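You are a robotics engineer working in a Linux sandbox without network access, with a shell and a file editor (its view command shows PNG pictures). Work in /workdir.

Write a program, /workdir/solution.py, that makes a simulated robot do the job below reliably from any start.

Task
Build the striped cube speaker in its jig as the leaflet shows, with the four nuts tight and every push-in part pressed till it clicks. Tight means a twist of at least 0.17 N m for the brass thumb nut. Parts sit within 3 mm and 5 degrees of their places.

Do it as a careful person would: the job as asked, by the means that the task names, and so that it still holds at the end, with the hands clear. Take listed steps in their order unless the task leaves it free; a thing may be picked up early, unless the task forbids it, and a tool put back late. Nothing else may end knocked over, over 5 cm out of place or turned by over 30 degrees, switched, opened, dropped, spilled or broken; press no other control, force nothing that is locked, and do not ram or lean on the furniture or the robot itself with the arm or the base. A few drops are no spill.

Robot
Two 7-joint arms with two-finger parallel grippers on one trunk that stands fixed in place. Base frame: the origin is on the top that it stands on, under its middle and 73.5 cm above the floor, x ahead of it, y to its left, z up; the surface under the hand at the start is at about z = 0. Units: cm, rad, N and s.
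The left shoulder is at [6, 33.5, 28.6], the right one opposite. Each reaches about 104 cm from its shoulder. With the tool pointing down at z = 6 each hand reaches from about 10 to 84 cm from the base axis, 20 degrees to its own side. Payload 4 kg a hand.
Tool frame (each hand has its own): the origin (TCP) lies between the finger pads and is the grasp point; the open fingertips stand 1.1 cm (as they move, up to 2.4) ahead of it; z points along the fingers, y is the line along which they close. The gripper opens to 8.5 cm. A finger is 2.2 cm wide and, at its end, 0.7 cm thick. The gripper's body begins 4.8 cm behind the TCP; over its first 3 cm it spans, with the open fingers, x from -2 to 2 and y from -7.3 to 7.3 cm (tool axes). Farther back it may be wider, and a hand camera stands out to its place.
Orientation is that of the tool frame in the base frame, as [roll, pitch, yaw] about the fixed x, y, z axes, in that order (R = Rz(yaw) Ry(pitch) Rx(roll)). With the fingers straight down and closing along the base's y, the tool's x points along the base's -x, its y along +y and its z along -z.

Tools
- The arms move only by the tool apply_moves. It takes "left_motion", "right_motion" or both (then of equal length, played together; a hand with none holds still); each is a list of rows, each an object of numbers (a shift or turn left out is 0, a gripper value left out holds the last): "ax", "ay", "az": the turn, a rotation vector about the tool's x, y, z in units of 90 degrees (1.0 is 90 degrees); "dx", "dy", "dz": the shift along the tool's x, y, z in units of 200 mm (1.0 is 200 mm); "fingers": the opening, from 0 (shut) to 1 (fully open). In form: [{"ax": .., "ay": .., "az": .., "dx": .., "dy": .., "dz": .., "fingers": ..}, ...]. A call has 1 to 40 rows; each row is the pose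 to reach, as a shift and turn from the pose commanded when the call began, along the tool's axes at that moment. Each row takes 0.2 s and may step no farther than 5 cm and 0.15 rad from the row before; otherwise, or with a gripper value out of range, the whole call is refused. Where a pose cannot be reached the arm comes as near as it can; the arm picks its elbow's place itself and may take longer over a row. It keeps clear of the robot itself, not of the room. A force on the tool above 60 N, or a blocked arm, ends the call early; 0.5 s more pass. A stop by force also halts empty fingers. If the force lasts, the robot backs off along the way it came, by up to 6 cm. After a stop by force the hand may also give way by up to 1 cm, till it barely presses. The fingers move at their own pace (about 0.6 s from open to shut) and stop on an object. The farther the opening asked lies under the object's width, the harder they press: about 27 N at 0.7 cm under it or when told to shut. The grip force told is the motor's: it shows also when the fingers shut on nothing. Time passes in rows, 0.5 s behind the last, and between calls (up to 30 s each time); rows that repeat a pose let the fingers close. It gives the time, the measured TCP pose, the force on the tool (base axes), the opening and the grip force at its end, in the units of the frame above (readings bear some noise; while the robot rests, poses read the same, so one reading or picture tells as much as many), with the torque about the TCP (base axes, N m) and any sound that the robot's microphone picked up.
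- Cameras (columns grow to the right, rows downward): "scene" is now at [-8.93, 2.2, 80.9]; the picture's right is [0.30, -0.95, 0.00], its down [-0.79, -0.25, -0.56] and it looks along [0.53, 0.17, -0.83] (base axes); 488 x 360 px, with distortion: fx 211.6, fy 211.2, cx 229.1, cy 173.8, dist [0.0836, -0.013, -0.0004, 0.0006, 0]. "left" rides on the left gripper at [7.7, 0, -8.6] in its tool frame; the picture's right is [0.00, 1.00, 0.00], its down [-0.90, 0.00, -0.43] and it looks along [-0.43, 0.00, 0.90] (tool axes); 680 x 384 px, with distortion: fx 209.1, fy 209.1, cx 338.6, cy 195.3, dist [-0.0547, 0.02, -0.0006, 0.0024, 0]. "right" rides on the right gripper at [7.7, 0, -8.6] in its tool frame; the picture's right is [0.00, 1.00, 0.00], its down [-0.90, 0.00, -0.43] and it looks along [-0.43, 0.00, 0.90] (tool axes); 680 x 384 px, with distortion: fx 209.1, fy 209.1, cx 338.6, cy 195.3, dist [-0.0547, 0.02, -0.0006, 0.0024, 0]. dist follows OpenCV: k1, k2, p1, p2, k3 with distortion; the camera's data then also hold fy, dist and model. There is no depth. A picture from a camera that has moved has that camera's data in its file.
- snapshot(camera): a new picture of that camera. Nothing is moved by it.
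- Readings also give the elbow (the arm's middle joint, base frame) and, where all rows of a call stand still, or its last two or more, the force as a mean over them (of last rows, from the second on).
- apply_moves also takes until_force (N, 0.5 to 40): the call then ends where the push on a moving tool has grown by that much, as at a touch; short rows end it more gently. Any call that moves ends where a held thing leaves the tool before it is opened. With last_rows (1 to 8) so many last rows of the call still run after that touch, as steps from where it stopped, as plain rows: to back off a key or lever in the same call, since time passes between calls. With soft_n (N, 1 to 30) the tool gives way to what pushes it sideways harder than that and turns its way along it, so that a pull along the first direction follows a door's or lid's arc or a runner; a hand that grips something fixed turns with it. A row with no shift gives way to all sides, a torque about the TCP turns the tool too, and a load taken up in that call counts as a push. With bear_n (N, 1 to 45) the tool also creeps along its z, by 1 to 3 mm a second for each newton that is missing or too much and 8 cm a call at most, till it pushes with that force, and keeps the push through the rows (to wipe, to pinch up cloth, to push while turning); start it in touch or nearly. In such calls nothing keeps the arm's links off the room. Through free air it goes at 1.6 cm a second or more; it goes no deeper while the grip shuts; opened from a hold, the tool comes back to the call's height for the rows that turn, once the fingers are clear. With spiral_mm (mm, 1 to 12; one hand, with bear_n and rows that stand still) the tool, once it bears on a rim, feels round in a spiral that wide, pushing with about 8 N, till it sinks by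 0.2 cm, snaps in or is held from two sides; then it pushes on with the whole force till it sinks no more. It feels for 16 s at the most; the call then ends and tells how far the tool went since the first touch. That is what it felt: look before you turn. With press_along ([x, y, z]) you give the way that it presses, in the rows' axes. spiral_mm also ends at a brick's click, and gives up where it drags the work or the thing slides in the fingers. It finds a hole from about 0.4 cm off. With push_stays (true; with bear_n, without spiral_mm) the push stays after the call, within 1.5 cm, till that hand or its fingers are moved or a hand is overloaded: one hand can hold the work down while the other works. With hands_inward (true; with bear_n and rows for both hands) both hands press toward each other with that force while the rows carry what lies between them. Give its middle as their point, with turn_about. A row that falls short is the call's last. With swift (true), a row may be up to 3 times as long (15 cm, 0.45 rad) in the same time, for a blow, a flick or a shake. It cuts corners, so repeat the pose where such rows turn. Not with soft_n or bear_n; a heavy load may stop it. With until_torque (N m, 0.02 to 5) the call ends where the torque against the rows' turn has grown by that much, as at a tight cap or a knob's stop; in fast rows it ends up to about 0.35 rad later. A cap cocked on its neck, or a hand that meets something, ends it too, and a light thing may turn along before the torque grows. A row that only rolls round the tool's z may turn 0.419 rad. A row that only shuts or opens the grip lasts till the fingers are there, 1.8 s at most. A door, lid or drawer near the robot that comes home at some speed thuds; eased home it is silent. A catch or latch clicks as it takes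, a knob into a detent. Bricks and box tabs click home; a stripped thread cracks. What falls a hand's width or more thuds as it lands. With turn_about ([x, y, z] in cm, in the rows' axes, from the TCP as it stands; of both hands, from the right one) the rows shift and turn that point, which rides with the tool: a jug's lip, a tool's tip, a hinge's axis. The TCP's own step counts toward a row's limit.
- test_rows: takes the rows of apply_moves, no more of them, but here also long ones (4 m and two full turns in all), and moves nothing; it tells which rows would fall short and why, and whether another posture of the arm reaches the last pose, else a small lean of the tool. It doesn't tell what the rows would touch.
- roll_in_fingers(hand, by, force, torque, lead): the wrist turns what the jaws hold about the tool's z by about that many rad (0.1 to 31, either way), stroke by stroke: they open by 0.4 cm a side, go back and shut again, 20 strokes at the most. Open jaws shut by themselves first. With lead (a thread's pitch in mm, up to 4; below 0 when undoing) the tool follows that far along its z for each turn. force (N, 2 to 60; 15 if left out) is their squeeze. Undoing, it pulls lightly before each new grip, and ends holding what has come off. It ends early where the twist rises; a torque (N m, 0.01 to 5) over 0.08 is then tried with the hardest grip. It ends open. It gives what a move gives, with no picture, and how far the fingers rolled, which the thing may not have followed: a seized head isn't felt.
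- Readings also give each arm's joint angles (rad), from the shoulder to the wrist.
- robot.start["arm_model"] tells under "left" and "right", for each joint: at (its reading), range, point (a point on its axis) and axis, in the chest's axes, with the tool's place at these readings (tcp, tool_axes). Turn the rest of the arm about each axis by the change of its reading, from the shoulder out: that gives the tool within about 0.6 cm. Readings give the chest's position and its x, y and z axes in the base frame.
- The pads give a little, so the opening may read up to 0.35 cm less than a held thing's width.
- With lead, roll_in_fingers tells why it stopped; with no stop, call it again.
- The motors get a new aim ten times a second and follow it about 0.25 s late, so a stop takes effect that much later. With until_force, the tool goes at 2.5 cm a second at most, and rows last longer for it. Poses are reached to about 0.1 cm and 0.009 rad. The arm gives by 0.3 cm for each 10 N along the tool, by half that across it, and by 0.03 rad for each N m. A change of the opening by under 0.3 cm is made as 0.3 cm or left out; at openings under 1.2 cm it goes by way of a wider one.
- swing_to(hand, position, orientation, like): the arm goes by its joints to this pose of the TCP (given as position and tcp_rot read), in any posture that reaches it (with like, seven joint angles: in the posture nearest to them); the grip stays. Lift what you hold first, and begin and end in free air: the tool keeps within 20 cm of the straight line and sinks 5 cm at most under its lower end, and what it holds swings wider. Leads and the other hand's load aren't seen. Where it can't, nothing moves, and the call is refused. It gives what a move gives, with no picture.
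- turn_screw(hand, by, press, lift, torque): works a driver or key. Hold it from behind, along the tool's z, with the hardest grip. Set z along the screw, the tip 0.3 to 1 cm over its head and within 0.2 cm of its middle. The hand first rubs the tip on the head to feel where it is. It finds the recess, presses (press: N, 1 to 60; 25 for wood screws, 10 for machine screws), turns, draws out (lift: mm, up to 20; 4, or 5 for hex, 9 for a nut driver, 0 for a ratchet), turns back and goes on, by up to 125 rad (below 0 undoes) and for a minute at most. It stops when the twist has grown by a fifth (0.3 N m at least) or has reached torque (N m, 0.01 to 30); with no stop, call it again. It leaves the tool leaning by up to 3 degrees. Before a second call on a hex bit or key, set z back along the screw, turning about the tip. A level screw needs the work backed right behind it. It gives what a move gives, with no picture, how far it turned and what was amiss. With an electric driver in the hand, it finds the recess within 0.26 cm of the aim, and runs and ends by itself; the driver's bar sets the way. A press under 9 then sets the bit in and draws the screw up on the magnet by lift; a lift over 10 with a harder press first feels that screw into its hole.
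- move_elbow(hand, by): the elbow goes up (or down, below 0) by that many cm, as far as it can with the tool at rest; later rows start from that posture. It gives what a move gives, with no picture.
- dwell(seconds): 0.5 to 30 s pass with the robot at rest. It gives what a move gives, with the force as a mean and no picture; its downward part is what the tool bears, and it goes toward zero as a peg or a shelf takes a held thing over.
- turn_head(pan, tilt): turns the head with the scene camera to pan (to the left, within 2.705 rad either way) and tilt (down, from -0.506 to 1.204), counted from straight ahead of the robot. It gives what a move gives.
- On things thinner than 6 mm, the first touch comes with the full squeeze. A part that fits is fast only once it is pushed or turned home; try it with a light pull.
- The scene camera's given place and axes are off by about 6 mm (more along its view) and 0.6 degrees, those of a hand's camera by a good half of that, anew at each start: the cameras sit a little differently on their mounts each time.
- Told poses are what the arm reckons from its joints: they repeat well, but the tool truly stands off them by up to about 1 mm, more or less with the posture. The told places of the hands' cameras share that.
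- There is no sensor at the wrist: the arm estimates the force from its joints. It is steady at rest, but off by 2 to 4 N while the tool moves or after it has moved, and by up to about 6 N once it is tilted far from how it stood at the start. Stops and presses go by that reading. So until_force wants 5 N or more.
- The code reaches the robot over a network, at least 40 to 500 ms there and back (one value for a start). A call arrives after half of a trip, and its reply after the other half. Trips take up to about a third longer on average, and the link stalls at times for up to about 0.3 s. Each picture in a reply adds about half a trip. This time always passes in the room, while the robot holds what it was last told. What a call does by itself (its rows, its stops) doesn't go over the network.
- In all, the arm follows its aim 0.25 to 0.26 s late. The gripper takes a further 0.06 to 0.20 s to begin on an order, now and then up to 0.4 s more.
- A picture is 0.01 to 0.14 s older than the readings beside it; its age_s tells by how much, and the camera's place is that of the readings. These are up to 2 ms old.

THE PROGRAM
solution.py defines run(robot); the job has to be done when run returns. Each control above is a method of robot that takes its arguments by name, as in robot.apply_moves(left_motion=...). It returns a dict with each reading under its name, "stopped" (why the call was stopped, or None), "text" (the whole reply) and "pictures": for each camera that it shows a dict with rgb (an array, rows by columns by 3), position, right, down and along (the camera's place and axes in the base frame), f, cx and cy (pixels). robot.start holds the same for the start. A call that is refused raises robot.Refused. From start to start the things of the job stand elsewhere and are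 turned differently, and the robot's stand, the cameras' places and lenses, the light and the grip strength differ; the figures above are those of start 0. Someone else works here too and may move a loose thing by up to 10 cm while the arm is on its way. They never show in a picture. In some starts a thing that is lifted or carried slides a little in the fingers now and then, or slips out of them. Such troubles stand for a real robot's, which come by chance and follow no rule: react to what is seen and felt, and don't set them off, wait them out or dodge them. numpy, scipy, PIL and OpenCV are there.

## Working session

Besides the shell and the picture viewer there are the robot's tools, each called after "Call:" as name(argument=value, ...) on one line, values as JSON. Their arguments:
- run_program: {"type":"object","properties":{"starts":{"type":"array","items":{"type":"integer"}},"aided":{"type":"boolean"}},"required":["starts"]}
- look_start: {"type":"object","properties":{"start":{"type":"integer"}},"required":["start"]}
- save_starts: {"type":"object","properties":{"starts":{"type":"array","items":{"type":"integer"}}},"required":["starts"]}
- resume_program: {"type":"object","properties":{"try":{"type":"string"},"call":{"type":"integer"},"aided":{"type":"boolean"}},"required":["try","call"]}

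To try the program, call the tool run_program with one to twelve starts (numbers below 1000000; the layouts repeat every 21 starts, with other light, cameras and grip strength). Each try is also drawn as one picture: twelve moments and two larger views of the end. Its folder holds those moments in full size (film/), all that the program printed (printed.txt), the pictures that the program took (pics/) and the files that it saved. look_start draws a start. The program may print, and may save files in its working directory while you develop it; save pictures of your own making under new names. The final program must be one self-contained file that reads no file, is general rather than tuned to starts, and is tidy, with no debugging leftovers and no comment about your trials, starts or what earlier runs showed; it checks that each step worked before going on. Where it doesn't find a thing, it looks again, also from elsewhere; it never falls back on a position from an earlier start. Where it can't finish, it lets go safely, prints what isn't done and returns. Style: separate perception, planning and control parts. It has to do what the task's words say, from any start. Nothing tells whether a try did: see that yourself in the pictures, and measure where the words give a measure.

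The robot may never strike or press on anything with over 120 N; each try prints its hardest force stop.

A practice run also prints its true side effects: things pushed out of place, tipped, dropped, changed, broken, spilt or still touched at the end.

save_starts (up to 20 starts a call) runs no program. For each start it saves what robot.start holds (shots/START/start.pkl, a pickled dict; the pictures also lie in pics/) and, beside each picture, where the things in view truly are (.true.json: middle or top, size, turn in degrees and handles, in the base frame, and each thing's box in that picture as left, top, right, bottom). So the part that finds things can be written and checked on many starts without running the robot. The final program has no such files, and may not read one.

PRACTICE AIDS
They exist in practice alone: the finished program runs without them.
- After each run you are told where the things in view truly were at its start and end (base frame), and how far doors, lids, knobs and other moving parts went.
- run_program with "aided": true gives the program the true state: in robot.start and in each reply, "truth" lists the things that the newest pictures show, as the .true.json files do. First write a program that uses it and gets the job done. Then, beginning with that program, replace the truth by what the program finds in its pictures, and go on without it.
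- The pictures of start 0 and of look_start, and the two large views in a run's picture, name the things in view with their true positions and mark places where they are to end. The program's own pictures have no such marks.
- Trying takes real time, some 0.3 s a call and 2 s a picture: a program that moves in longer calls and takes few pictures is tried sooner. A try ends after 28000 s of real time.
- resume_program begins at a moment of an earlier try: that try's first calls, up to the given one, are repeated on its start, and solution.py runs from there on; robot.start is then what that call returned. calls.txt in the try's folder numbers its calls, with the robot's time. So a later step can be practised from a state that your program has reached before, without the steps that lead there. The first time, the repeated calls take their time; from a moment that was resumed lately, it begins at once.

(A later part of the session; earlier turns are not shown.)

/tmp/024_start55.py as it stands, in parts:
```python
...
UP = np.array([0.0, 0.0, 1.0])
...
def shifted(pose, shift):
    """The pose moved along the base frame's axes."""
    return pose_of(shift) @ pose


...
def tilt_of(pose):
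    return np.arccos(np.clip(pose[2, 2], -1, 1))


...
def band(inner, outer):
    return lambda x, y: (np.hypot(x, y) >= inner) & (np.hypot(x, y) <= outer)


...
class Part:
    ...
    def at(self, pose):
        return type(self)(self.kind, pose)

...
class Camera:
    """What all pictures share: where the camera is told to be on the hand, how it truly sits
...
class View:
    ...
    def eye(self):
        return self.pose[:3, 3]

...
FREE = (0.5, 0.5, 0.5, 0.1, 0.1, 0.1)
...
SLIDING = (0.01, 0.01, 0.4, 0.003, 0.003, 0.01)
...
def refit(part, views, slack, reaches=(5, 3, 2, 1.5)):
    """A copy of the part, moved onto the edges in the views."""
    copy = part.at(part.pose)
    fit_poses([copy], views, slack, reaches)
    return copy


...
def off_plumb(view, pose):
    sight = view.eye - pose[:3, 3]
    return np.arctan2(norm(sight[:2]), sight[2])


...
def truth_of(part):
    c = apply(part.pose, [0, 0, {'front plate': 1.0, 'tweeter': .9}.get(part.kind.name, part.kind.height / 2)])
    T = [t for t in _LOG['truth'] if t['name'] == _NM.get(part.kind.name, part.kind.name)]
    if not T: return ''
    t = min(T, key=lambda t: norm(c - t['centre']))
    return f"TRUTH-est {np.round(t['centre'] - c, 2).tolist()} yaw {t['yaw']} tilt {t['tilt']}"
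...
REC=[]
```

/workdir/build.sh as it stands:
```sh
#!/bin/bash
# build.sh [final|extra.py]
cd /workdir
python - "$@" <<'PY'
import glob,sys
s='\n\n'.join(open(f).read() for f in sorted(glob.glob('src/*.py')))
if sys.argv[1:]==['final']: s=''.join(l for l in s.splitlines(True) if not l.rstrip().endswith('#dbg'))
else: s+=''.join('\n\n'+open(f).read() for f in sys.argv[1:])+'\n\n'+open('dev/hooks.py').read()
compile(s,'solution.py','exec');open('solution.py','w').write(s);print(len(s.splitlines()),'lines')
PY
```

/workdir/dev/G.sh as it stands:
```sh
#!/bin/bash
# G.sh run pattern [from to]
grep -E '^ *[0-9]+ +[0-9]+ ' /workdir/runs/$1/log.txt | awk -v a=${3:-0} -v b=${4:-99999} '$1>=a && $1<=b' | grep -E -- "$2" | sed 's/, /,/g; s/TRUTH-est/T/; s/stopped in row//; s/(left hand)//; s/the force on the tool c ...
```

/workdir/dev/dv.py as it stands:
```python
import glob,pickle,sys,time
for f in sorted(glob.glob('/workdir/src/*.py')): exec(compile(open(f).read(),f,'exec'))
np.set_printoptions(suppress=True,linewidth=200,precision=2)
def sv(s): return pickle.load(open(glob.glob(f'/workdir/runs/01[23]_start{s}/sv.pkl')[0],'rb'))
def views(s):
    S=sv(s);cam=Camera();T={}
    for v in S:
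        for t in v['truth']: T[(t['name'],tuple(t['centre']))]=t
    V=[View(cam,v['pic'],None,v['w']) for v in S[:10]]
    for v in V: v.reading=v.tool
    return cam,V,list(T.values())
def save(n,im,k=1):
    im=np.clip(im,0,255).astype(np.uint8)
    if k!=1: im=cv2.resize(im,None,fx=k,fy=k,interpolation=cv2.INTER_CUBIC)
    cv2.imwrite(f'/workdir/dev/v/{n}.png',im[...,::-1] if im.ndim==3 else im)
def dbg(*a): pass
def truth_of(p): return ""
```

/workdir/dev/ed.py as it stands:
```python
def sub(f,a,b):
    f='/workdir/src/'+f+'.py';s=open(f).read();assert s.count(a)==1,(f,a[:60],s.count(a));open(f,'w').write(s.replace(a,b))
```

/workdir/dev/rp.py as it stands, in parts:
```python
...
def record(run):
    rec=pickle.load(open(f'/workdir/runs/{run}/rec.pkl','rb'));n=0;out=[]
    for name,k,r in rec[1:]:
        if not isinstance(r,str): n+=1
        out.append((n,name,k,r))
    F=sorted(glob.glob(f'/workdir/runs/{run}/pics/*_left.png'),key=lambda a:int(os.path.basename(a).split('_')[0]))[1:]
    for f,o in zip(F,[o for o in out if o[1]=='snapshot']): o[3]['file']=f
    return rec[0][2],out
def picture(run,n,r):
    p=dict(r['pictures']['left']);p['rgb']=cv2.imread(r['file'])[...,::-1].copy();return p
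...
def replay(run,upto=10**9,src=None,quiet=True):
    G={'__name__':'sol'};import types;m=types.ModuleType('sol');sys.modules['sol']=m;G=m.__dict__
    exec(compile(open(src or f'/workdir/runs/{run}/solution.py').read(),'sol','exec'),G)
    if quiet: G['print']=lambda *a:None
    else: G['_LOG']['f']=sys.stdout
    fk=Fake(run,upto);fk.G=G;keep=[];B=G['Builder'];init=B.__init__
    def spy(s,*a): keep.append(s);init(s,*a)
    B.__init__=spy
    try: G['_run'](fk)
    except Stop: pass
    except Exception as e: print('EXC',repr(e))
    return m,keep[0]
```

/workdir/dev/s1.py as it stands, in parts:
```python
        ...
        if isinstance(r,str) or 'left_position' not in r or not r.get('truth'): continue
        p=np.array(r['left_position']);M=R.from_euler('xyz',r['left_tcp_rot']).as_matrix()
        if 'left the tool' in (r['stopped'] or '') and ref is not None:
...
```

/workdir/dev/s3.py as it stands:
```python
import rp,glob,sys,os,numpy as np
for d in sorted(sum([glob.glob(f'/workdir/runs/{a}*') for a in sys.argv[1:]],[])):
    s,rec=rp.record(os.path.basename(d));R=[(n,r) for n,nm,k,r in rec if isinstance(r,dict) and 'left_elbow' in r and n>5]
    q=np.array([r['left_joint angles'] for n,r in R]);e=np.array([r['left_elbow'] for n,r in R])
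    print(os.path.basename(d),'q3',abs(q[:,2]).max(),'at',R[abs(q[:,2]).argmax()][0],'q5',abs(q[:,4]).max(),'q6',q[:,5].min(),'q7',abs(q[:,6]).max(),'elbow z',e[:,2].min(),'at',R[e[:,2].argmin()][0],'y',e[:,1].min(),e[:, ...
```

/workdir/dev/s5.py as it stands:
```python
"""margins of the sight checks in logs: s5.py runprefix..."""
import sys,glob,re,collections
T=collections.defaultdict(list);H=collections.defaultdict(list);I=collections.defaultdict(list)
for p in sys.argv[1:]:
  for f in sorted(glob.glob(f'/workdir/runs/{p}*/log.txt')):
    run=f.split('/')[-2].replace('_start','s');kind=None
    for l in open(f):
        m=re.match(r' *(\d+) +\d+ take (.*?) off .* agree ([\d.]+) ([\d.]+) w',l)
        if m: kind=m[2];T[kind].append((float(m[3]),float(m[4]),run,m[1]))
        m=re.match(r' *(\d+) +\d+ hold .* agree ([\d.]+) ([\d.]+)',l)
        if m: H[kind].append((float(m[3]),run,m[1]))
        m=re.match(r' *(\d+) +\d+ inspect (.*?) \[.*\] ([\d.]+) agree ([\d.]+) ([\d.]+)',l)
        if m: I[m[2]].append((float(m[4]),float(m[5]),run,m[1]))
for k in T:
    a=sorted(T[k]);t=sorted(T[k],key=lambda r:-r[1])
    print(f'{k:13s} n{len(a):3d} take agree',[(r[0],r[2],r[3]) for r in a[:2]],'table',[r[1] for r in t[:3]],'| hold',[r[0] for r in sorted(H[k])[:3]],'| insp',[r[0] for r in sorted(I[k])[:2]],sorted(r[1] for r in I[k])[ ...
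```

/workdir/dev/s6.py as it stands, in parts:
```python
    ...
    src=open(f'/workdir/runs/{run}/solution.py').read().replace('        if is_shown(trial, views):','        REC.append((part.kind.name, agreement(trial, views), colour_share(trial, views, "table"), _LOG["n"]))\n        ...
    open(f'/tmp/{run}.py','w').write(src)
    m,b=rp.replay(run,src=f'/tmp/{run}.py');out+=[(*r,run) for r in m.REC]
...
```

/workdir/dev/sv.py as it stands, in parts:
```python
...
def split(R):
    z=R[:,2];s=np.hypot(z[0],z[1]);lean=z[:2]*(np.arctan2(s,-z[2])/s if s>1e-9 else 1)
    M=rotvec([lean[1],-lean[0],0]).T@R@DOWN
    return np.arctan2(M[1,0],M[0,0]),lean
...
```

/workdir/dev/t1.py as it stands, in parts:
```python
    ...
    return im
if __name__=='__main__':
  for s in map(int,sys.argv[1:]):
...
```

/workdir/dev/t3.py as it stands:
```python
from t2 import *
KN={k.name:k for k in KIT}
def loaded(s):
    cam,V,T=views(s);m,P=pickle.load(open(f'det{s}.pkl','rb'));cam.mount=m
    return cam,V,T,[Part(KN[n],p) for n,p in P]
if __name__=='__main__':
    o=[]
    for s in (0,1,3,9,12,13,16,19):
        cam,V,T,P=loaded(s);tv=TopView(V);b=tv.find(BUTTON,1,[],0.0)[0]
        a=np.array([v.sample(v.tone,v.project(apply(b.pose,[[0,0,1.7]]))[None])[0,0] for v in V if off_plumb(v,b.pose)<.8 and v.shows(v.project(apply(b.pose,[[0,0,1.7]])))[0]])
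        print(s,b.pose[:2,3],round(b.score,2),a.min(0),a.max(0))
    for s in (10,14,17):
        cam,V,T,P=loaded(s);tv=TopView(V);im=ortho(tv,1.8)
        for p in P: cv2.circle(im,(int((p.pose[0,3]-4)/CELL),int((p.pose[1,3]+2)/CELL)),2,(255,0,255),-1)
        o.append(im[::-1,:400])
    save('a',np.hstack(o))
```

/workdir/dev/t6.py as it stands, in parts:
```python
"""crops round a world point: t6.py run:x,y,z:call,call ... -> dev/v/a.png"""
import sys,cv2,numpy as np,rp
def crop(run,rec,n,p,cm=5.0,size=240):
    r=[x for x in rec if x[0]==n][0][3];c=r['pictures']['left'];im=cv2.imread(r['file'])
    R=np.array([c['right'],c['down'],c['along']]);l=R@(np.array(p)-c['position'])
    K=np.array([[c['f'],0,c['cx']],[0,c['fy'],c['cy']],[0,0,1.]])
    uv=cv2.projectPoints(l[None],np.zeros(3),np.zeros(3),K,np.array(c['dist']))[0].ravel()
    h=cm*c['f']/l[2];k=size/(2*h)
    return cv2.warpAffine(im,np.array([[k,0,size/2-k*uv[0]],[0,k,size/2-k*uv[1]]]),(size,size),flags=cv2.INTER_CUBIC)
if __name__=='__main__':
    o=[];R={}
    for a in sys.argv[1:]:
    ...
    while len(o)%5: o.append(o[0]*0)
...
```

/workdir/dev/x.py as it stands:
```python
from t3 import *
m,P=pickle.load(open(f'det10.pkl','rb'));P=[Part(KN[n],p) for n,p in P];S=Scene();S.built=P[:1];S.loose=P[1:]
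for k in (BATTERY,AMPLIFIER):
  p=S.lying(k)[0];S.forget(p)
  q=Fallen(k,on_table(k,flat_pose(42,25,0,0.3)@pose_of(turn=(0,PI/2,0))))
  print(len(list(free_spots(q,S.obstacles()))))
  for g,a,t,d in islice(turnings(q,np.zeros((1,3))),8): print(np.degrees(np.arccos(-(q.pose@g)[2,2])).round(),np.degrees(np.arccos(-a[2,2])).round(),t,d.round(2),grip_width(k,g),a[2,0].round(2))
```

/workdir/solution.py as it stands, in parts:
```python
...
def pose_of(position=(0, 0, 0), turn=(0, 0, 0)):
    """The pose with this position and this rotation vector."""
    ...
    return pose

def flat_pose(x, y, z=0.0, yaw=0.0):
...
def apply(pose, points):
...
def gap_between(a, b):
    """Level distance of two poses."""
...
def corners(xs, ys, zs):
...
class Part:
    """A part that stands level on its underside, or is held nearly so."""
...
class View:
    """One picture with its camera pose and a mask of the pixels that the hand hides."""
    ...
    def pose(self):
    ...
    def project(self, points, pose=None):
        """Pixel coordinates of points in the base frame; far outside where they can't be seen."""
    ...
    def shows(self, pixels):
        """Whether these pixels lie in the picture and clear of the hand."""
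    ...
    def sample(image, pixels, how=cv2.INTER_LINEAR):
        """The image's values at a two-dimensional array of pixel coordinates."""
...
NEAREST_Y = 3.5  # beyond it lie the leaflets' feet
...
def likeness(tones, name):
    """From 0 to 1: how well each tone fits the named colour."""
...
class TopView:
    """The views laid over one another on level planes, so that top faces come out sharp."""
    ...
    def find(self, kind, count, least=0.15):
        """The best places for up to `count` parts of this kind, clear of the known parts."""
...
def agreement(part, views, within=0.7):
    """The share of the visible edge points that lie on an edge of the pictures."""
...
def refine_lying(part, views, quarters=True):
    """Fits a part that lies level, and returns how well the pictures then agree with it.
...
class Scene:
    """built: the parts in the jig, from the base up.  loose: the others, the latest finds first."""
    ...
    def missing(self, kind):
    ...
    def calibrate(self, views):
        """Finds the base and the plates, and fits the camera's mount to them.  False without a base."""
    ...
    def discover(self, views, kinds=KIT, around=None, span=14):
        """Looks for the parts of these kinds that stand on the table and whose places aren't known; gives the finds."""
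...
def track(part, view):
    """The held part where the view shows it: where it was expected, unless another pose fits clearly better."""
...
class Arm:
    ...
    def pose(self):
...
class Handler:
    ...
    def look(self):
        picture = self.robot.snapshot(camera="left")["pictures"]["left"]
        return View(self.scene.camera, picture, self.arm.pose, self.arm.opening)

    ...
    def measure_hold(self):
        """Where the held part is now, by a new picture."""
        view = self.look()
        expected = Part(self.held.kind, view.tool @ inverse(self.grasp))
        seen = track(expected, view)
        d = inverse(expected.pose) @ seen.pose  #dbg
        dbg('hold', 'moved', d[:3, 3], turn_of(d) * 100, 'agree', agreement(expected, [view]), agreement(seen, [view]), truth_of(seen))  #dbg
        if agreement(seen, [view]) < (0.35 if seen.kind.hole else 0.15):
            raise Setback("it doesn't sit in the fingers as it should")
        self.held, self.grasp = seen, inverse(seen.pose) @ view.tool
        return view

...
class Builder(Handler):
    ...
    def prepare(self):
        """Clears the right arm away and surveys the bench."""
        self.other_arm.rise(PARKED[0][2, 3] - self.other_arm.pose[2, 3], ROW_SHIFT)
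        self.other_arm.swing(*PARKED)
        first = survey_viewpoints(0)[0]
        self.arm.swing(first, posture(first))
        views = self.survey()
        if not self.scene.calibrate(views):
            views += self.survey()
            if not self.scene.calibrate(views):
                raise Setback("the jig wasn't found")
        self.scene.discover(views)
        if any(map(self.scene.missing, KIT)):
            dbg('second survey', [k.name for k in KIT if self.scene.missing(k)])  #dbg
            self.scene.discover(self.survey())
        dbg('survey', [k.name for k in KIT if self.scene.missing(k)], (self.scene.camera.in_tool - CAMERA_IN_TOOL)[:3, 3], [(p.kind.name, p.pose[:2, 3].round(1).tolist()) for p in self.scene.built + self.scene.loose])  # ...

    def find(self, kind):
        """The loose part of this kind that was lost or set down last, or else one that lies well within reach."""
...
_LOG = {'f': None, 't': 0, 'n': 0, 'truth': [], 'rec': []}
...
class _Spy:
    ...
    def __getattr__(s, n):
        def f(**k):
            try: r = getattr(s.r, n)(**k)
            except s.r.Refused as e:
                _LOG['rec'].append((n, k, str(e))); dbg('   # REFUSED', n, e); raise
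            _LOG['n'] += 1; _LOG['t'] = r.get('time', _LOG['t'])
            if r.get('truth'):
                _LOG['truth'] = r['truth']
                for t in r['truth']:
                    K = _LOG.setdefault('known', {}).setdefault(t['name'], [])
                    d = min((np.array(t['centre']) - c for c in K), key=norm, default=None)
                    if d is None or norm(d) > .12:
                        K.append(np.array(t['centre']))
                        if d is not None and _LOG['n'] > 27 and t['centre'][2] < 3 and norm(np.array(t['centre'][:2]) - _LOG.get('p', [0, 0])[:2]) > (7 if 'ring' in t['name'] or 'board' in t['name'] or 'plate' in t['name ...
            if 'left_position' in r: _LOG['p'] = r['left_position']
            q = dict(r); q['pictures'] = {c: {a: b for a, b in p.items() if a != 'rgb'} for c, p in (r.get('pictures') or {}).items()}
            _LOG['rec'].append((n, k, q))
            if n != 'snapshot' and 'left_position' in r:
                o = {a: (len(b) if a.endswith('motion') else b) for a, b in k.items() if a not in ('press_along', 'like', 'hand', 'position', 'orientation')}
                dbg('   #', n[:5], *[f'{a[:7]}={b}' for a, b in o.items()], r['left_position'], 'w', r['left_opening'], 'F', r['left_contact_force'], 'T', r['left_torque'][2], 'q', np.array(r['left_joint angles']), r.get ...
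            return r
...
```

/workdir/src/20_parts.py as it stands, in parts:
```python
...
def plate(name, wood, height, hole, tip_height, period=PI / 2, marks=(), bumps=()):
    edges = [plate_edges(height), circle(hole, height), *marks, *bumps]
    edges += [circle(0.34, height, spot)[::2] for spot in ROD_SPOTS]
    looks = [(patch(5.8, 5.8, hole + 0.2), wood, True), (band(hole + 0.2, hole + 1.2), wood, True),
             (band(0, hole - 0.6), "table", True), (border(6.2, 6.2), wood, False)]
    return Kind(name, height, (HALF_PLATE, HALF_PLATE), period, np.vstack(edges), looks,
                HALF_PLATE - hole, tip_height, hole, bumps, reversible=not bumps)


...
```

```bash
cd /workdir/dev && python s1.py 025; python s5.py 025 | cut -c1-200; python s3.py 025 | cut -c1-140
```

```text
025_start59
   21
   slide 58 battery pack [-0.03  0.05  0.35] tilt 0 rise 2.3 dt 6.1
   slide 81 felt damper [ 0.1  -0.02  0.36] tilt 0 rise 3.8 dt 6.3
   slide 122 birch ring [-0.24  0.04  0.47] tilt 1 rise 2.7 dt 6.3
   slide 231 walnut ring [ 0.03 -0.05  0.74] tilt 1 rise 13.7 dt 5.4
   SLIP 287 walnut front plate rise 6.2 away 21.3 dt 4.4 -> (array([19.8, -4.5,  0. ]), 0)
025_start60
   20
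   SLIP 226 birch driver board rise 1.5 away 0.0 dt 1.7 -> (array([-0.1,  0. ,  0. ]), 0)
025_start61 21
025_start63
   19
   SLIP 223 walnut ring rise 1.5 away 18.9 dt 4.0 -> (array([-12.6,  10.6,   0. ]), 0)
   slide 247 walnut ring [-0.11  0.03  0.51] tilt 0 rise 13.7 dt 5.8
025_start64 21
025_start65 21
025_start66 20
025_start67 21
025_start68
   22
   SLIP 127 birch ring rise 10.0 away 0.5 dt 3.1 -> (array([ 0.2, -0.1,  0. ]), 0)
   SLIP 238 walnut ring rise 14.4 away 5.2 dt 4.2 -> (array([-4.3, -2.8,  0. ]), 0)
025_start69 22
amplifier     n 10 take agree [(0.391, '025s64', '36'), (0.565, '025s60', '36')] table [0.05, 0.034, 0.022] | hold [0.435, 0.652, 0.652] | insp [0.648, 0.682] [0.931, 0.978]
battery       n 12 take agree [(0.438, '025s69', '54'), (0.667, '025s66', '55')] table [0.227, 0.0, 0.0] | hold [0.5, 0.545, 0.579] | insp [0.71, 0.754] [0.945, 0.945]
felt damper   n 16 take agree [(0.455, '025s64', '76'), (0.533, '025s63', '93')] table [0.01, 0.009, 0.007] | hold [0.522, 0.522, 0.522] | insp [0.576, 0.661] [0.976, 1.0]
port tube     n 10 take agree [(0.698, '025s65', '104'), (0.714, '025s59', '98')] table [0.002, 0.0, 0.0] | hold [0.591, 0.619, 0.636] | insp [0.574, 0.762] [0.852, 0.888]
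birch ring    n 34 take agree [(0.765, '025s66', '127'), (0.783, '025s63', '187')] table [0.0, 0.0, 0.0] | hold [0.922, 0.923, 0.924] | insp [0.853, 0.853] [0.924, 0.927]
walnut ring   n 32 take agree [(0.771, '025s64', '207'), (0.786, '025s64', '195')] table [0.0, 0.0, 0.0] | hold [0.415, 0.488, 0.533] | insp [0.841, 0.842] [0.952, 0.953]
driver board  n 11 take agree [(0.854, '025s66', '241'), (0.886, '025s64', '234')] table [0.0, 0.0, 0.0] | hold [0.903, 0.915, 0.919] | insp [0.887, 0.896] [0.967, 0.972]
cone driver   n 10 take agree [(0.791, '025s64', '253'), (0.871, '025s60', '265')] table [0.0, 0.0, 0.0] | hold [0.895, 0.919, 0.93] | insp [0.901, 0.95] [0.981, 0.996]
front plate   n 11 take agree [(0.762, '025s69', '302'), (0.823, '025s60', '282')] table [0.0, 0.0, 0.0] | hold [0.777, 0.786, 0.792] | insp [0.835, 0.841] [0.908, 0.955]
thumb nut     n 46 take agree [(0.778, '025s61', '489'), (0.783, '025s69', '493')] table [0.0, 0.0, 0.0] | hold [0.696, 0.717, 0.717] | insp [0.733, 0.824] [0.501, 0.522]
button        n 11 take agree [(0.524, '025s68', '644'), (0.652, '025s63', '622')] table [0.0, 0.0, 0.0] | hold [0.565, 0.619, 0.652] | insp [0.703, 0.719] [0.969, 0.973]
knob          n 39 take agree [(0.941, '025s64', '638'), (1.0, '025s59', '640')] table [0.011, 0.002, 0.0] | hold [0.75, 0.812, 0.875] | insp [0.796, 0.804] [1.0, 1.0]
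tweeter       n 18 take agree [(0.586, '025s60', '725'), (0.677, '025s61', '699')] table [0.0, 0.0, 0.0] | hold [0.387, 0.448, 0.464] | insp [0.563, 0.586] [0.915, 0.918]
grille        n 12 take agree [(0.345, '025s60', '756'), (0.36, '025s64', '700')] table [0.049, 0.033, 0.03] | hold [0.303, 0.348, 0.369] | insp [0.667, 0.672] [0.451, 0.657]
025_start59 q3 1.077 at 735 q5 3.061 q6 -1.618 q7 3.07 elbow z 30.49 at 184 y 10.89 43.81 swings 4 lifts 3
025_start60 q3 0.969 at 771 q5 3.063 q6 -1.621 q7 3.079 elbow z 38.2 at 157 y 10.51 38.8 swings 4 lifts 5
025_start61 q3 1.028 at 740 q5 3.065 q6 -1.62 q7 3.079 elbow z 38.69 at 208 y 11.29 38.69 swings 4 lifts 4
025_start63 q3 0.778 at 437 q5 0.637 q6 -0.093 q7 2.541 elbow z 36.41 at 219 y 10.39 39.1 swings 3 lifts 4
025_start64 q3 1.038 at 723 q5 3.072 q6 -1.616 q7 3.077 elbow z 38.6 at 161 y 10.49 38.4 swings 4 lifts 5
025_start65 q3 1.007 at 713 q5 3.063 q6 -1.625 q7 3.056 elbow z 38.5 at 197 y 10.7 38.8 swings 4 lifts 6
025_start66 q3 1.04 at 702 q5 3.063 q6 -1.62 q7 3.081 elbow z 32.0 at 210 y 12.59 38.79 swings 4 lifts 4
025_start67 q3 1.056 at 765 q5 3.065 q6 -1.623 q7 3.079 elbow z 38.8 at 249 y 10.91 42.0 swings 4 lifts 6
025_start68 q3 1.028 at 792 q5 3.068 q6 -1.621 q7 3.079 elbow z 37.99 at 222 y 11.61 38.6 swings 4 lifts 3
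025_start69 q3 0.721 at 84 q5 0.695 q6 0.183 q7 2.443 elbow z 39.5 at 200 y 11.29 36.89 swings 3 lifts 5
```

```bash
cd /workdir && grep -H "hold moved" runs/025_*/log.txt runs/024_*/log.txt | awk '{for(i=1;i<=NF;i++) if($i=="agree" && $(i+2)<0.6 && /TRUTH/) print}' | grep -E "yaw -?1[78]" | sed 's/runs.//; s/.log.txt//; s/, /,/g; s/TRUTH-est/T/' | grep -v "moved \[-\?0.0,-\?0.0,-\?0.0\]" | cut -c1-170; W=170 dev/G.sh 025_start59 '^[^#]*$' 228 240;  W=170 dev/G.sh 025_start63 '^[^#]*$' 245 265
```

```text
025_start59: 232    414 hold moved [0.09,0.06,-0.26] [-1.09,-5.41,1.27] agree 0.194 0.488 T [-0.08,-0.05,-0.47] yaw 180.0 tilt 1
025_start59: 234    415 hold moved [0.0,-0.03,-0.07] [-0.65,0.3,-0.1] agree 0.496 0.533 T [-0.06,0.01,-0.27] yaw 180.0 tilt 4
025_start63: 248    430 hold moved [-0.07,0.0,0.05] [-0.65,3.11,-0.46] agree 0.364 0.415 T [0.09,-0.04,-0.43] yaw 180.0 tilt 0
 229 409 take walnut ring off [0.02,0.07,0.05] agree 0.976 0.000 w 1.330 T [-0.0,0.02,0.05] yaw 180.0 tilt 0
 232 414 hold moved [0.09,0.06,-0.26] [-1.09,-5.41,1.27] agree 0.194 0.488 T [-0.08,-0.05,-0.47] yaw 180.0 tilt 1
 232 414 misfit 0.212 0.217 0.060
 234 415 hold moved [0.0,-0.03,-0.07] [-0.65,0.3,-0.1] agree 0.496 0.533 T [-0.06,0.01,-0.27] yaw 180.0 tilt 4
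 234 415 misfit 0.109 0.024 0.015
 236 416 hold moved [-0.1,-0.01,-0.18] [0.76,4.37,-0.56] agree 0.574 0.950 T [0.01,0.07,-0.07] yaw 179.0 tilt 2
 236 416 misfit 0.341 -0.182 0.045
 238 421 lowered walnut ring 0.034 ['']
 245 424 take walnut ring off [0.05,0.04,0.04] agree 0.944 0.000 w 1.320 T [0.08,-0.02,0.05] yaw -179.0 tilt 0
 248 430 hold moved [-0.07,0.0,0.05] [-0.65,3.11,-0.46] agree 0.364 0.415 T [0.09,-0.04,-0.43] yaw 180.0 tilt 0
 248 430 misfit 0.081 0.474 0.033
 250 431 hold moved [-0.07,0.03,-0.06] [0.85,5.46,-0.02] agree 0.434 0.670 T [0.08,-0.08,-0.46] yaw 180.0 tilt 2
 250 431 misfit 0.100 0.005 0.054
 252 432 hold moved [-0.01,0.01,-0.0] [0.0,0.07,-0.33] agree 0.670 0.667 T [0.13,-0.07,-0.36] yaw 180.0 tilt 5
 252 432 misfit 0.123 -0.093 0.008
 254 435 lowered walnut ring 3.635 ['']
 255 436 MOVED battery pack [59.7,12.1,2.1] [0.1,0.1,0.0] tilt 1
 255 436 MOVED amplifier module [54.5,12.1,2.2] [0.1,0.1,0.0] tilt 1
 256 436 hold moved [0.13,-0.01,-0.31] [-0.9,-7.8,-0.33] agree 0.600 0.972 T [0.07,0.0,0.05] yaw -180.0 tilt 5
 256 436 misfit 0.221 -0.201 0.082
 258 438 hold moved [0.01,0.01,0.0] [0.29,-0.24,-0.06] agree 0.954 0.944 T [0.02,-0.08,-0.02] yaw -179.0 tilt 1
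 258 438 misfit 0.205 -0.029 0.007
 260 439 hold moved [0.01,0.0,0.01] [0.27,-0.09,0.08] agree 0.963 0.963 T [0.04,-0.07,-0.02] yaw 180.0 tilt 0
 260 439 misfit 0.122 0.065 0.005
 262 443 nudged (0,0,0) 0.021
```

```bash
cd /workdir/dev && cat > x1.py <<'E'
import rp,numpy as np,sys
run='025_start67'
src=open(f'/workdir/runs/{run}/solution.py').read().replace("        self.scene.discover(views)\n        if any","        VIEWS.extend(views)\n        self.scene.discover(views)\n        if any")+'\nVIEWS=[]\n'
open('/tmp/x.py','w').write(src)
m,b=rp.replay(run,upto=29,src='/tmp/x.py');V=m.VIEWS
tv=m.TopView(V)
for k in (m.BOARD,m.BIRCH_RING):
  for p in tv.find(k,3,least=0.01): print(k.name,p.pose[:2,3],p.score, m.refine_lying(p,V))
p=m.Part(m.BOARD,m.flat_pose(39.1,10.3,0,0.17))
g=m.corners(np.linspace(-5,5,9),[-4,4],[1.6])
for v in V:
    px=v.project(m.apply(p.pose,g));s=v.shows(px)
    if s.any(): t=v.sample(v.tone,px[None])[0][s];print(np.median(t,0).round(2),m.likeness(t,'birch').mean().round(2),np.median(v.sample(v.rgb,px[None])[0][s],0))
print([(p.kind.name,p.pose[:2,3].round(1).tolist()) for p in b.scene.loose if p.kind.hole])
E
python x1.py
```

```text
driver board [91.6 29. ] 0.1523296043809154 0.30425963488843816
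driver board [73.2 12. ] 0.1246696191302505 0.27166666666666667
driver board [38.2 17.4] 0.09648272950147346 0.25925925925925924
birch ring [91.8 26.6] 0.7746087505406667 0.9745454545454545
birch ring [73.8  9.6] 0.6656021416390281 0.9605009633911368
birch ring [46.8 12.2] 0.10948663121104572 0.23599208965062624
[ 0.69  0.45 -0.16] 1.0 [176.16406 137.55713  85.78125]
[ 0.71  0.46 -0.14] 1.0 [168.38867 131.       80.86328]
[ 0.71  0.43 -0.1 ] 1.0 [174.65332 138.39551  88.6875 ]
[ 0.8   0.43 -0.02] 1.0 [164.19434 132.84473  94.375  ]
[ 0.75  0.48 -0.13] 1.0 [157.34619  121.257324  72.25586 ]
[ 0.68  0.46 -0.15] 1.0 [181.375   141.09375  86.58887]
[ 0.74  0.48 -0.16] 1.0 [168.23828  129.87305   77.671875]
[ 0.81  0.5  -0.12] 1.0 [166.85596 128.73096  77.10156]
[ 0.67  0.49 -0.18] 1.0 [165.0166  127.03125  76.24609]
[('birch ring', [91.9, 26.6]), ('birch ring', [73.7, 9.4]), ('walnut ring', [75.7, 30.0]), ('walnut ring', [94.8, 10.3]), ('front plate', [22.7, 12.3])]
```

```bash
cd /workdir/dev && cat >> x1.py <<'E'
print('---')
g=m.corners(np.linspace(-1,1,5),np.linspace(-1,1,5),[1.6])
for v in V:
    px=v.project(m.apply(p.pose,g));s=v.shows(px)
    if s.any(): t=v.sample(v.tone,px[None])[0][s];print(np.median(t,0).round(2),m.likeness(t,'table').mean().round(2),np.median(v.sample(v.rgb,px[None])[0][s],0).round(),round(m.off_plumb(v,p.pose),2))
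E
python x1.py | sed -n '/---/,$p'; python t6.py 025_start67:39.1,10.3,1.6:5,7,13,18,20:8 2>&1 | tail -1; cat t2.py | head -30; W=100 ./G.sh 025_start67 '' 1 22 | cut -c1-40 | tr '\n' ' '
```

```text
---
[-0.71  0.11 -0.34] 0.18 [31. 33. 14.] 0.64
[-0.89  0.05 -0.42] 0.02 [22. 26.  8.] 0.66
[-0.98  0.07 -0.58] 0.0 [22. 24.  3.] 0.85
[-0.91  0.05 -0.68] 0.0 [17. 25.  4.] 0.83
[-0.66  0.06 -0.32] 0.3 [24. 29. 10.] 0.45
[-0.65  0.04 -0.35] 0.11 [31. 39. 16.] 0.36
[-0.8   0.02 -0.5 ] 0.0 [21. 28.  8.] 0.41
[-0.41  0.15 -0.23] 0.08 [32. 38. 17.] 0.4
[-0.53  0.16 -0.28] 0.04 [34. 38. 17.] 0.35
KeyError: 'left'
from t1 import *
KN={k.name:k for k in KIT}
 1 1 # apply right_m=4 [38.14,38.71,33.3  2 13 # swing [38.14,38.72,33.32] w 8.51  3 18 # swing [30.01,24.02,22.03] w 8.51  4 20 # apply 3 [30.02,24.02,22.03] w 8.  6 23 # apply 9 [49.96,24.06,21.84] w 8.  8 25 # apply 9 [67.97,21.99,22.06] w 8.  10 31 # apply 21 [80.02,19.94,22.05] w   12 33 # apply 9 [61.96,18.07,20.08] w 8  14 39 # apply 21 [53.32,16.08,20.13] w   15 41 # apply 8 [52.01,15.99,19.02] w 8  17 46 # apply 21 [49.05,20.95,18.97] w   18 51 # apply 21 [45.15,25.9,19.02] w 8  19 52 # apply 4 [45.08,25.99,18.98] w 8  21 57 # apply 20 [41.95,16.01,18.94] w  
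```

```bash
cd /workdir/dev && cat t1.py | head -30; cat t3.py | head; cat > t7.py <<'E'
"""survey margins on recorded runs: t7.py out.pkl run..."""
import sys,pickle,glob,os,types,numpy as np,rp
def load(path='/workdir/solution.py'):
    m=types.ModuleType('sol');sys.modules['sol']=m;exec(compile(open(path).read(),'sol','exec'),m.__dict__);return m
def survey_views(m,run,S,count=11):
    start,rec=rp.record(run);V=[];last=start
    for n,name,k,r in rec:
        if isinstance(r,str): continue
        if name=='snapshot':
            pose=m.pose_of(last['left_position'],m.Rotation.from_euler('xyz',last['left_tcp_rot']).as_rotvec())
            V.append(m.View(S.camera,rp.picture(run,n,r),pose,last['left_opening']))
            if len(V)==count: return V,start.get('truth')
        else: last=r
if __name__=='__main__':
    m=load();out={}
    for run in sys.argv[2:]:
        S=m.Scene();V,truth=survey_views(m,run,S);log=[]
        def recognise(top_view,kind,count):
            found=top_view.find(kind,count+6,least=0.03)
            for p in found: p.colour=p.score;p.edges=m.refine_lying(p,top_view.views) if p.score>0.4*found[min(count,len(found))-1].score else 0
            best=RECOGNISE(top_view,kind,count)
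            for p in found: log.append((kind.name,p.pose[:2,3].round(1),round(float(p.colour),2),round(float(p.edges),2),any(m.gap_between(p.pose,b.pose)<1 for b in best)))
            return best
        RECOGNISE=m.recognise;m.recognise=recognise
        ok=S.calibrate(V)
        for p in S.known: log.append((p.kind.name,p.pose[:2,3].round(1),round(float(p.score),2),round(float(m.agreement(p,V)),2),True))
        S.discover(V);m.recognise=RECOGNISE
        out[run]=log,[k.name for k in m.KIT if S.missing(k)]
    pickle.dump(out,open(sys.argv[1],'wb'))
E
cat > t8.py <<'E'
import pickle,collections
O={**pickle.load(open('/tmp/s1.pkl','rb')),**pickle.load(open('/tmp/s2.pkl','rb'))};T=collections.defaultdict(list);F=collections.defaultdict(list)
for run,(log,miss) in O.items():
    if miss: print(run,'MISSING',miss)
    for k,xy,c,e,ok in log: (T if ok else F)[k].append((c,e,run[-2:].strip('t'),xy.tolist()))
for k in T:
    print(f'{k:13s} colour',[(r[0],r[2]) for r in sorted(T[k])[:3]],'edges',[r[1] for r in sorted(T[k],key=lambda r:r[1])[:3]],'false',[r[:3] for r in sorted(F[k],key=lambda r:-r[0]*r[1])[:2]])
E
cat > T7.sh <<'E'
#!/bin/bash
cd /workdir/dev; R=($(cd ../runs; ls -d 017_* 021_* 022_* 024_* 025_* 026_* 027_* 2>/dev/null)); n=$((${#R[@]}/2))
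OMP_NUM_THREADS=1 python t7.py /tmp/s1.pkl ${R[@]:0:$n} & OMP_NUM_THREADS=1 python t7.py /tmp/s2.pkl ${R[@]:$n}; wait; python t8.py
E
chmod +x T7.sh; cd .. && ./build.sh && time dev/T7.sh
```

```text
from dv import *
NM={'birch ring':'birch ring','walnut ring':'walnut ring','driver board':'birch driver board','front plate':'walnut front plate','battery':'battery pack','amplifier':'amplifier module','port tube':'port tube','felt damper':'felt damper','cone driver':'white cone driver','thumb nut':'brass thumb nut','tweeter':'copper dome tweeter'}
def err(p,T):
    c=[t for t in T if t['name']==NM.get(p.kind.name)]
    if not c: return None
    return min((p.pose[:2,3]-t['centre'][:2] for t in c),key=norm)
def draw(v,parts,k=2):
    im=cv2.resize(v.rgb,None,fx=k,fy=k,interpolation=cv2.INTER_CUBIC).clip(0,255).astype(np.uint8)
    for p in parts:
        for u in visible_edges(v,p.kind.edges,p.pose)[1]: cv2.circle(im,tuple(int(round(((a+.5)*k-.5)*16)) for a in u),12,(255,0,255),-1,cv2.LINE_AA,4)
    return im
if __name__=='__main__':
  for s in map(int,sys.argv[1:]):
    t0=time.time();cam,V,T=views(s);S=Scene();S.camera=cam;ok=S.calibrate(V);S.discover(V);o=[]
    for k in list(KIT)[1:]:
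        f=S.lying(k);e=[err(p,T) for p in f]
        o.append((f"{k.name[:4]} {min([p.score for p in f]+[1]):.2f}" if not k.hole else '')+(' MISS' if len(f)<KIT[k] else ' BAD' if e[0] is not None and max(map(norm,e))>.25 else ''))
    print(s,ok,*[a for a in o if a],round(time.time()-t0),flush=True)
    pickle.dump((cam.mount,[(p.kind.name,p.pose) for p in S.built+S.loose]),open(f'det{s}.pkl','wb'))
from t2 import *
KN={k.name:k for k in KIT}
def loaded(s):
    cam,V,T=views(s);m,P=pickle.load(open(f'det{s}.pkl','rb'));cam.mount=m
    return cam,V,T,[Part(KN[n],p) for n,p in P]
if __name__=='__main__':
    o=[]
    for s in (0,1,3,9,12,13,16,19):
        cam,V,T,P=loaded(s);tv=TopView(V);b=tv.find(BUTTON,1,[],0.0)[0]
        a=np.array([v.sample(v.tone,v.project(apply(b.pose,[[0,0,1.7]]))[None])[0,0] for v in V if off_plumb(v,b.pose)<.8 and v.shows(v.project(apply(b.pose,[[0,0,1.7]])))[0]])
2234 lines
025_start67 MISSING ['driver board']
base          colour [(0.37, '66'), (0.38, '54'), (0.41, '58')] edges [0.82, 0.83, 0.85] false []
birch ring    colour [(0.49, '66'), (0.51, '58'), (0.52, '46')] edges [0.83, 0.84, 0.84] false []
walnut ring   colour [(0.52, '66'), (0.54, '54'), (0.59, '58')] edges [0.85, 0.87, 0.89] false []
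driver board  colour [(0.25, '58'), (0.3, '56'), (0.33, '29')] edges [0.88, 0.89, 0.89] false [(0.1, 0.3, '67'), (0.09, 0.26, '67')]
front plate   colour [(0.22, '67'), (0.29, '29'), (0.32, '54')] edges [0.89, 0.9, 0.94] false []
cone driver   colour [(0.83, '63'), (0.84, '60'), (0.85, '29')] edges [0.7, 0.71, 0.76] false [(0.44, 0.42, '27'), (0.49, 0.35, '25')]
battery       colour [(0.32, '64'), (0.72, '60'), (0.76, '29')] edges [0.37, 0.78, 0.79] false [(0.39, 0.62, '27'), (0.38, 0.62, '7')]
port tube     colour [(0.18, '58'), (0.18, '28'), (0.18, '7')] edges [0.27, 0.27, 0.28] false [(0.22, 0.44, '25'), (0.21, 0.46, '5')]
felt damper   colour [(0.57, '28'), (0.62, '63'), (0.64, '64')] edges [0.67, 0.68, 0.68] false [(0.29, 0.47, '27'), (0.32, 0.4, '27')]
grille        colour [(0.8, '53'), (0.81, '52'), (0.85, '69')] edges [0.63, 0.66, 0.66] false [(0.45, 0.48, '27'), (0.43, 0.49, '27')]
thumb nut     colour [(0.67, '52'), (0.7, '29'), (0.71, '66')] edges [0.79, 0.8, 0.8] false [(0.12, 0.0, '23'), (0.12, 0.0, '23')]
button        colour [(0.18, '5'), (0.19, '68'), (0.22, '66')] edges [0.33, 0.33, 0.72] false [(0.16, 0.0, '23'), (0.12, 0.0, '23')]
tweeter       colour [(0.6, '53'), (0.64, '28'), (0.67, '29')] edges [0.54, 0.61, 0.62] false [(0.05, 0.0, '27'), (0.05, 0.0, '27')]
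knob          colour [(0.47, '65'), (0.49, '29'), (0.52, '52')] edges [0.88, 0.89, 0.9] false [(0.42, 0.55, '56'), (0.32, 0.64, '44')]
amplifier     colour [(0.38, '27'), (0.4, '69'), (0.48, '61')] edges [0.58, 0.6, 0.6] false [(0.23, 0.65, '27'), (0.25, 0.47, '25')]
real	5m4.077s
user	9m40.372s
sys	0m18.996s
```

```bash
cd /workdir/dev && python - <<'E'
from ed import sub
sub('20_parts','(band(0, hole - 0.6), "table", True), (border','(band(0, hole - 0.6), wood, False), (border')
s=open('t7.py').read()
s=s.replace("for p in found: log.append((kind.name,p.pose[:2,3].round(1),round(float(p.colour),2),round(float(p.edges),2),any(m.gap_between(p.pose,b.pose)<1 for b in best)))",
"""for b in best:
                p=max((p for p in found if m.gap_between(p.pose,b.pose)<.3),key=lambda p:p.colour*p.edges);log.append((kind.name,p.pose[:2,3].round(1),round(float(p.colour),2),round(float(p.edges),2),True))
            for p in found:
                if all(m.gap_between(p.pose,b.pose)>1.5 for b in best): log.append((kind.name,p.pose[:2,3].round(1),round(float(p.colour),2),round(float(p.edges),2),False))""")
open('t7.py','w').write(s)
s=open('t8.py').read().replace("[r[:3] for r in sorted(F","[r for r in sorted(F");open('t8.py','w').write(s)
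E
cd .. && ./build.sh && dev/T7.sh
```

```text
2234 lines
base          colour [(0.37, '66'), (0.38, '54'), (0.41, '58')] edges [0.82, 0.82, 0.85] false []
birch ring    colour [(0.56, '66'), (0.6, '58'), (0.6, '66')] edges [0.82, 0.84, 0.84] false []
walnut ring   colour [(0.57, '66'), (0.6, '54'), (0.64, '58')] edges [0.85, 0.87, 0.89] false []
driver board  colour [(0.68, '27'), (0.74, '66'), (0.74, '1')] edges [0.88, 0.88, 0.88] false []
front plate   colour [(0.33, '29'), (0.37, '27'), (0.37, '65')] edges [0.89, 0.9, 0.94] false []
cone driver   colour [(0.83, '63'), (0.84, '60'), (0.85, '29')] edges [0.69, 0.71, 0.76] false [(0.44, 0.42, '27', [26.5, 24.0]), (0.49, 0.37, '25', [37.9, 33.8])]
battery       colour [(0.72, '60'), (0.76, '29'), (0.77, '28')] edges [0.78, 0.79, 0.79] false [(0.39, 0.62, '27', [42.2, 23.8]), (0.38, 0.62, '7', [40.9, 22.7])]
port tube     colour [(0.37, '29'), (0.39, '64'), (0.39, '65')] edges [0.58, 0.71, 0.71] false [(0.21, 0.46, '5', [27.8, 18.5]), (0.22, 0.43, '25', [35.0, 20.1])]
felt damper   colour [(0.57, '28'), (0.62, '63'), (0.64, '64')] edges [0.68, 0.68, 0.68] false [(0.29, 0.47, '27', [14.2, 8.4]), (0.32, 0.4, '27', [14.6, 7.3])]
grille        colour [(0.8, '53'), (0.81, '52'), (0.85, '69')] edges [0.63, 0.66, 0.66] false [(0.45, 0.49, '27', [115.8, 30.7]), (0.43, 0.49, '27', [115.8, 9.1])]
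thumb nut     colour [(0.67, '52'), (0.7, '29'), (0.71, '66')] edges [0.78, 0.8, 0.81] false [(0.12, 0.0, '23', [37.0, 32.0]), (0.12, 0.0, '23', [46.0, 34.6])]
button        colour [(0.35, '5'), (0.35, '68'), (0.48, '63')] edges [0.72, 0.73, 0.75] false [(0.04, 0.0, '27', [50.0, 32.8]), (0.12, 0.0, '7', [56.0, 27.2])]
tweeter       colour [(0.6, '53'), (0.64, '28'), (0.67, '29')] edges [0.54, 0.61, 0.62] false [(0.05, 0.0, '27', [37.0, 25.2]), (0.05, 0.0, '27', [53.6, 4.6])]
knob          colour [(0.47, '65'), (0.49, '29'), (0.52, '52')] edges [0.89, 0.89, 0.9] false [(0.42, 0.55, '56', [114.3, 29.7]), (0.32, 0.64, '44', [36.7, 23.0])]
amplifier     colour [(0.38, '27'), (0.4, '69'), (0.48, '61')] edges [0.58, 0.6, 0.6] false [(0.23, 0.67, '27', [114.4, 9.7]), (0.25, 0.45, '25', [114.5, 10.0])]
```

```bash
cd /workdir/dev && python - <<'E'
from ed import sub
sub('32_detect','NEAREST_Y = 3.5  # beyond it lie the leaflets\' feet','NEAREST_Y, FARTHEST_X = 3.5, 110.0  # beyond them lie the leaflets\' feet and the table\'s far edge')
sub('32_detect','score[self.y < NEAREST_Y] = 0','score[(self.y < NEAREST_Y) | (self.x > FARTHEST_X)] = 0')
E
cat > h1.py <<'E'
"""caches the inputs of track() with the truth: h1.py run..."""
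import sys,rp,pickle,numpy as np
for run in sys.argv[1:]:
    src=open(f'/workdir/runs/{run}/solution.py').read().replace('        seen = track(expected, view)\n','        seen = track(expected, view); REC.append((_LOG["n"], expected.kind.name, expected.pose, view.camera.mount, view.camera.in_tool, view.camera.table_colour, view.opening, _LOG["truth"]))\n')+'\nREC=[]\n'
    open(f'/tmp/{run}.py','w').write(src)
    m,b=rp.replay(run,src=f'/tmp/{run}.py');pickle.dump(m.REC,open(f'hold_{run}.pkl','wb'))
E
export OMP_NUM_THREADS=1; (timeout 560 python h1.py 025_start59 025_start63 025_start68 017_start23 017_start25 & timeout 560 python h1.py 024_start55 024_start58 025_start60 017_start27 017_start38; wait) 2>&1 | tail; ls hold_*; python s1.py 017 016 015 | grep -B1 slide | cut -c1-100
```

```text
hold_017_start23.pkl
hold_017_start25.pkl
hold_017_start27.pkl
hold_017_start38.pkl
hold_024_start55.pkl
hold_024_start58.pkl
hold_025_start59.pkl
hold_025_start60.pkl
hold_025_start63.pkl
hold_025_start68.pkl
   15
   slide 310 brass thumb nut [-0.01 -0.05  0.36] tilt 1 rise 14.2 dt 5.1
--
   18
   slide 289 brass thumb nut [-0.17 -0.17 -0.08] tilt 1 rise 13.6 dt 6.2
--
   13
   slide 104 felt damper [-0.02  0.03  0.25] tilt 0 rise 3.8 dt 8.2
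   slide 138 birch ring [-0.01 -0.07  0.8 ] tilt 1 rise 13.7 dt 5.2
   slide 158 walnut ring [-0.08  0.08  0.65] tilt 1 rise 13.6 dt 6.5
--
   22
   slide 149 walnut ring [-0.04 -0.01  0.69] tilt 2 rise 13.3 dt 6.9
--
   20
   slide 81 felt damper [ 0.19 -0.    1.25] tilt 0 rise 1.3 dt 3.6
--
   21
   slide 115 birch ring [-0.14 -0.02  0.4 ] tilt 0 rise 2.8 dt 6.3
```

```bash
cd /workdir/dev && python - <<'E'
from ed import sub
sub('40_scene','''    """The held part where the view shows it: where it was expected, unless another pose fits clearly better."""
    stayed = refit(part, [view], FREE, (1.5,)) if part.kind.hole else part
    moved = refit(part, [view], FREE if part.kind.hole else SLIDING)
    gain = agreement(moved, [view]) - agreement(stayed, [view])
    return moved if gain > (0.12 if part.kind.hole else 0.2) else stayed
''','''    """The held part where the view shows it: where it was expected, unless it fits clearly better after a slide."""
    starts = [part.at(shifted(part.pose, -slide * UP)) for slide in np.arange(0, 1.3, 0.2)]
    if part.kind.hole:
        stayed = refit(part, [view], FREE, (1.5,))
        options = [refit(part, [view], FREE)] + [refit(start, [view], FREE, (3, 2, 1.5)) for start in starts]
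    else:
        stayed, options = part, [refit(start, [view], SLIDING, (3, 2, 1.5)) for start in starts]
    moved = max(options, key=lambda option: agreement(option, [view]))
    gain = agreement(moved, [view]) - agreement(stayed, [view])
    return moved if gain > (0.08 if part.kind.hole else 0.2) else stayed
''')
E
cd .. && ./build.sh && cd dev && cat > h2.py <<'E'
import sys,rp,pickle,glob,numpy as np,t7,time
m=t7.load();KN={k.name:k for k in m.KIT}
def old(part,view):
    stayed=m.refit(part,[view],m.FREE,(1.5,)) if part.kind.hole else part
    moved=m.refit(part,[view],m.FREE if part.kind.hole else m.SLIDING)
    return moved if m.agreement(moved,[view])-m.agreement(stayed,[view])>(0.12 if part.kind.hole else 0.2) else stayed
N=0;T=0
for f in sorted(glob.glob('hold_*.pkl')):
    run=f[5:-4];rec={x[0]:x[3] for x in rp.record(run)[1] if x[1]=='snapshot'}
    for n,k,pose,mount,in_tool,tc,w,truth in pickle.load(open(f,'rb')):
        c=m.Camera();c.mount,c.in_tool,c.table_colour=mount,in_tool,tc;v=m.View(c,rp.picture(run,n,rec[n]),np.eye(4),w);p=m.Part(KN[k],pose)
        a=old(p,v);t0=time.time();b=m.track(p,v);T=max(T,time.time()-t0);m._LOG['truth']=truth;N+=1
        def e(q):
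            s=m.truth_of(q);return np.array(eval(s.split('est ')[1].split(' yaw')[0])) if s else (q.pose-p.pose)[:3,3]*-1
        if max(abs(e(a)).max(),abs(e(b)).max())>.2 or abs(a.pose-b.pose).max()>.1: print(run[-2:],n,k[:8],'exp',e(p).round(2),'old',e(a).round(2),round(m.agreement(a,[v]),2),'new',e(b).round(2),round(m.agreement(b,[v]),2),round(np.degrees(m.tilt_of(b.pose)),1))
print(N,T)
E
python h2.py
```

```text
2239 lines
23 139 birch ri exp [-0.01  0.11 -0.79] old [-0.02  0.03 -0.7 ] 0.58 new [ 0.05  0.09 -0.08] 0.99 1.2
23 141 birch ri exp [-0.07  0.05 -0.58] old [-0.09  0.06 -0.54] 0.57 new [-0.    0.1   0.02] 0.99 2.1
23 159 walnut r exp [-0.05  0.02 -0.54] old [-0.04 -0.04 -0.34] 0.58 new [0.01 0.02 0.01] 0.97 0.7
23 161 walnut r exp [-0.1   0.05 -0.33] old [-0.1   0.06 -0.33] 0.61 new [-0.04  0.11  0.  ] 0.93 2.9
25 63 battery exp [-0.29  0.    0.04] old [-0.29  0.    0.04] 0.83 new [-0.29  0.    0.04] 0.83 0.3
25 662 tweeter exp [-0.08  0.01  0.01] old [-0.08  0.01  0.01] 0.52 new [-0.08  0.01  0.37] 0.9 0.2
27 38 amplifie exp [-0.04  0.16  0.03] old [-0.04  0.16  0.21] 0.87 new [-0.04  0.16  0.18] 0.87 0.3
27 150 walnut r exp [-0.14  0.02 -0.66] old [-0.2  -0.05 -0.43] 0.62 new [-0.14  0.01  0.04] 0.93 1.6
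27 152 walnut r exp [-0.14 -0.   -0.48] old [-0.13 -0.   -0.44] 0.66 new [-0.06  0.05 -0.01] 0.92 2.4
27 155 walnut r exp [-0.19  0.01 -0.45] old [-0.19  0.01 -0.45] 0.66 new [-0.11  0.05 -0.03] 0.93 3.0
27 157 walnut r exp [-0.11 -0.05 -0.41] old [-0.11 -0.06 -0.38] 0.65 new [-0.03 -0.01  0.02] 0.92 3.0
27 720 grille exp [-0. -0. -0.] old [-0. -0. -0.] 0.44 new [ 0.01 -0.01  0.15] 0.65 0.3
55 188 walnut r exp [-0.11 -0.06 -0.5 ] old [-0.09 -0.07 -0.52] 0.51 new [-0.06 -0.1  -0.09] 0.92 1.2
55 190 walnut r exp [-0.13 -0.08 -0.45] old [-0.12 -0.08 -0.41] 0.54 new [-0.09 -0.1  -0.05] 0.91 1.3
58 40 amplifie exp [-0.08 -0.08  0.01] old [-0.08 -0.08  0.01] 0.57 new [-0.08 -0.08  0.71] 0.78 0.2
58 726 grille exp [-0. -0. -0.] old [-0. -0. -0.] 0.45 new [-0.    0.    0.22] 0.68 0.3
59 232 walnut r exp [-0.04  0.02 -0.73] old [-0.08 -0.05 -0.47] 0.49 new [-0.01 -0.   -0.08] 0.97 1.2
59 234 walnut r exp [-0.06 -0.02 -0.34] old [-0.06  0.01 -0.27] 0.53 new [0.01 0.03 0.01] 0.98 3.4
63 248 walnut r exp [ 0.05 -0.03 -0.38] old [ 0.09 -0.04 -0.43] 0.42 new [ 0.06 -0.07  0.02] 0.93 0.4
63 250 walnut r exp [ 0.06 -0.06 -0.52] old [ 0.08 -0.08 -0.46] 0.67 new [ 0.01 -0.09 -0.08] 0.96 2.2
63 252 walnut r exp [ 0.12 -0.06 -0.36] old [ 0.13 -0.07 -0.36] 0.67 new [ 0.05 -0.07  0.01] 0.97 4.8
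368 0.0352628231048584
```

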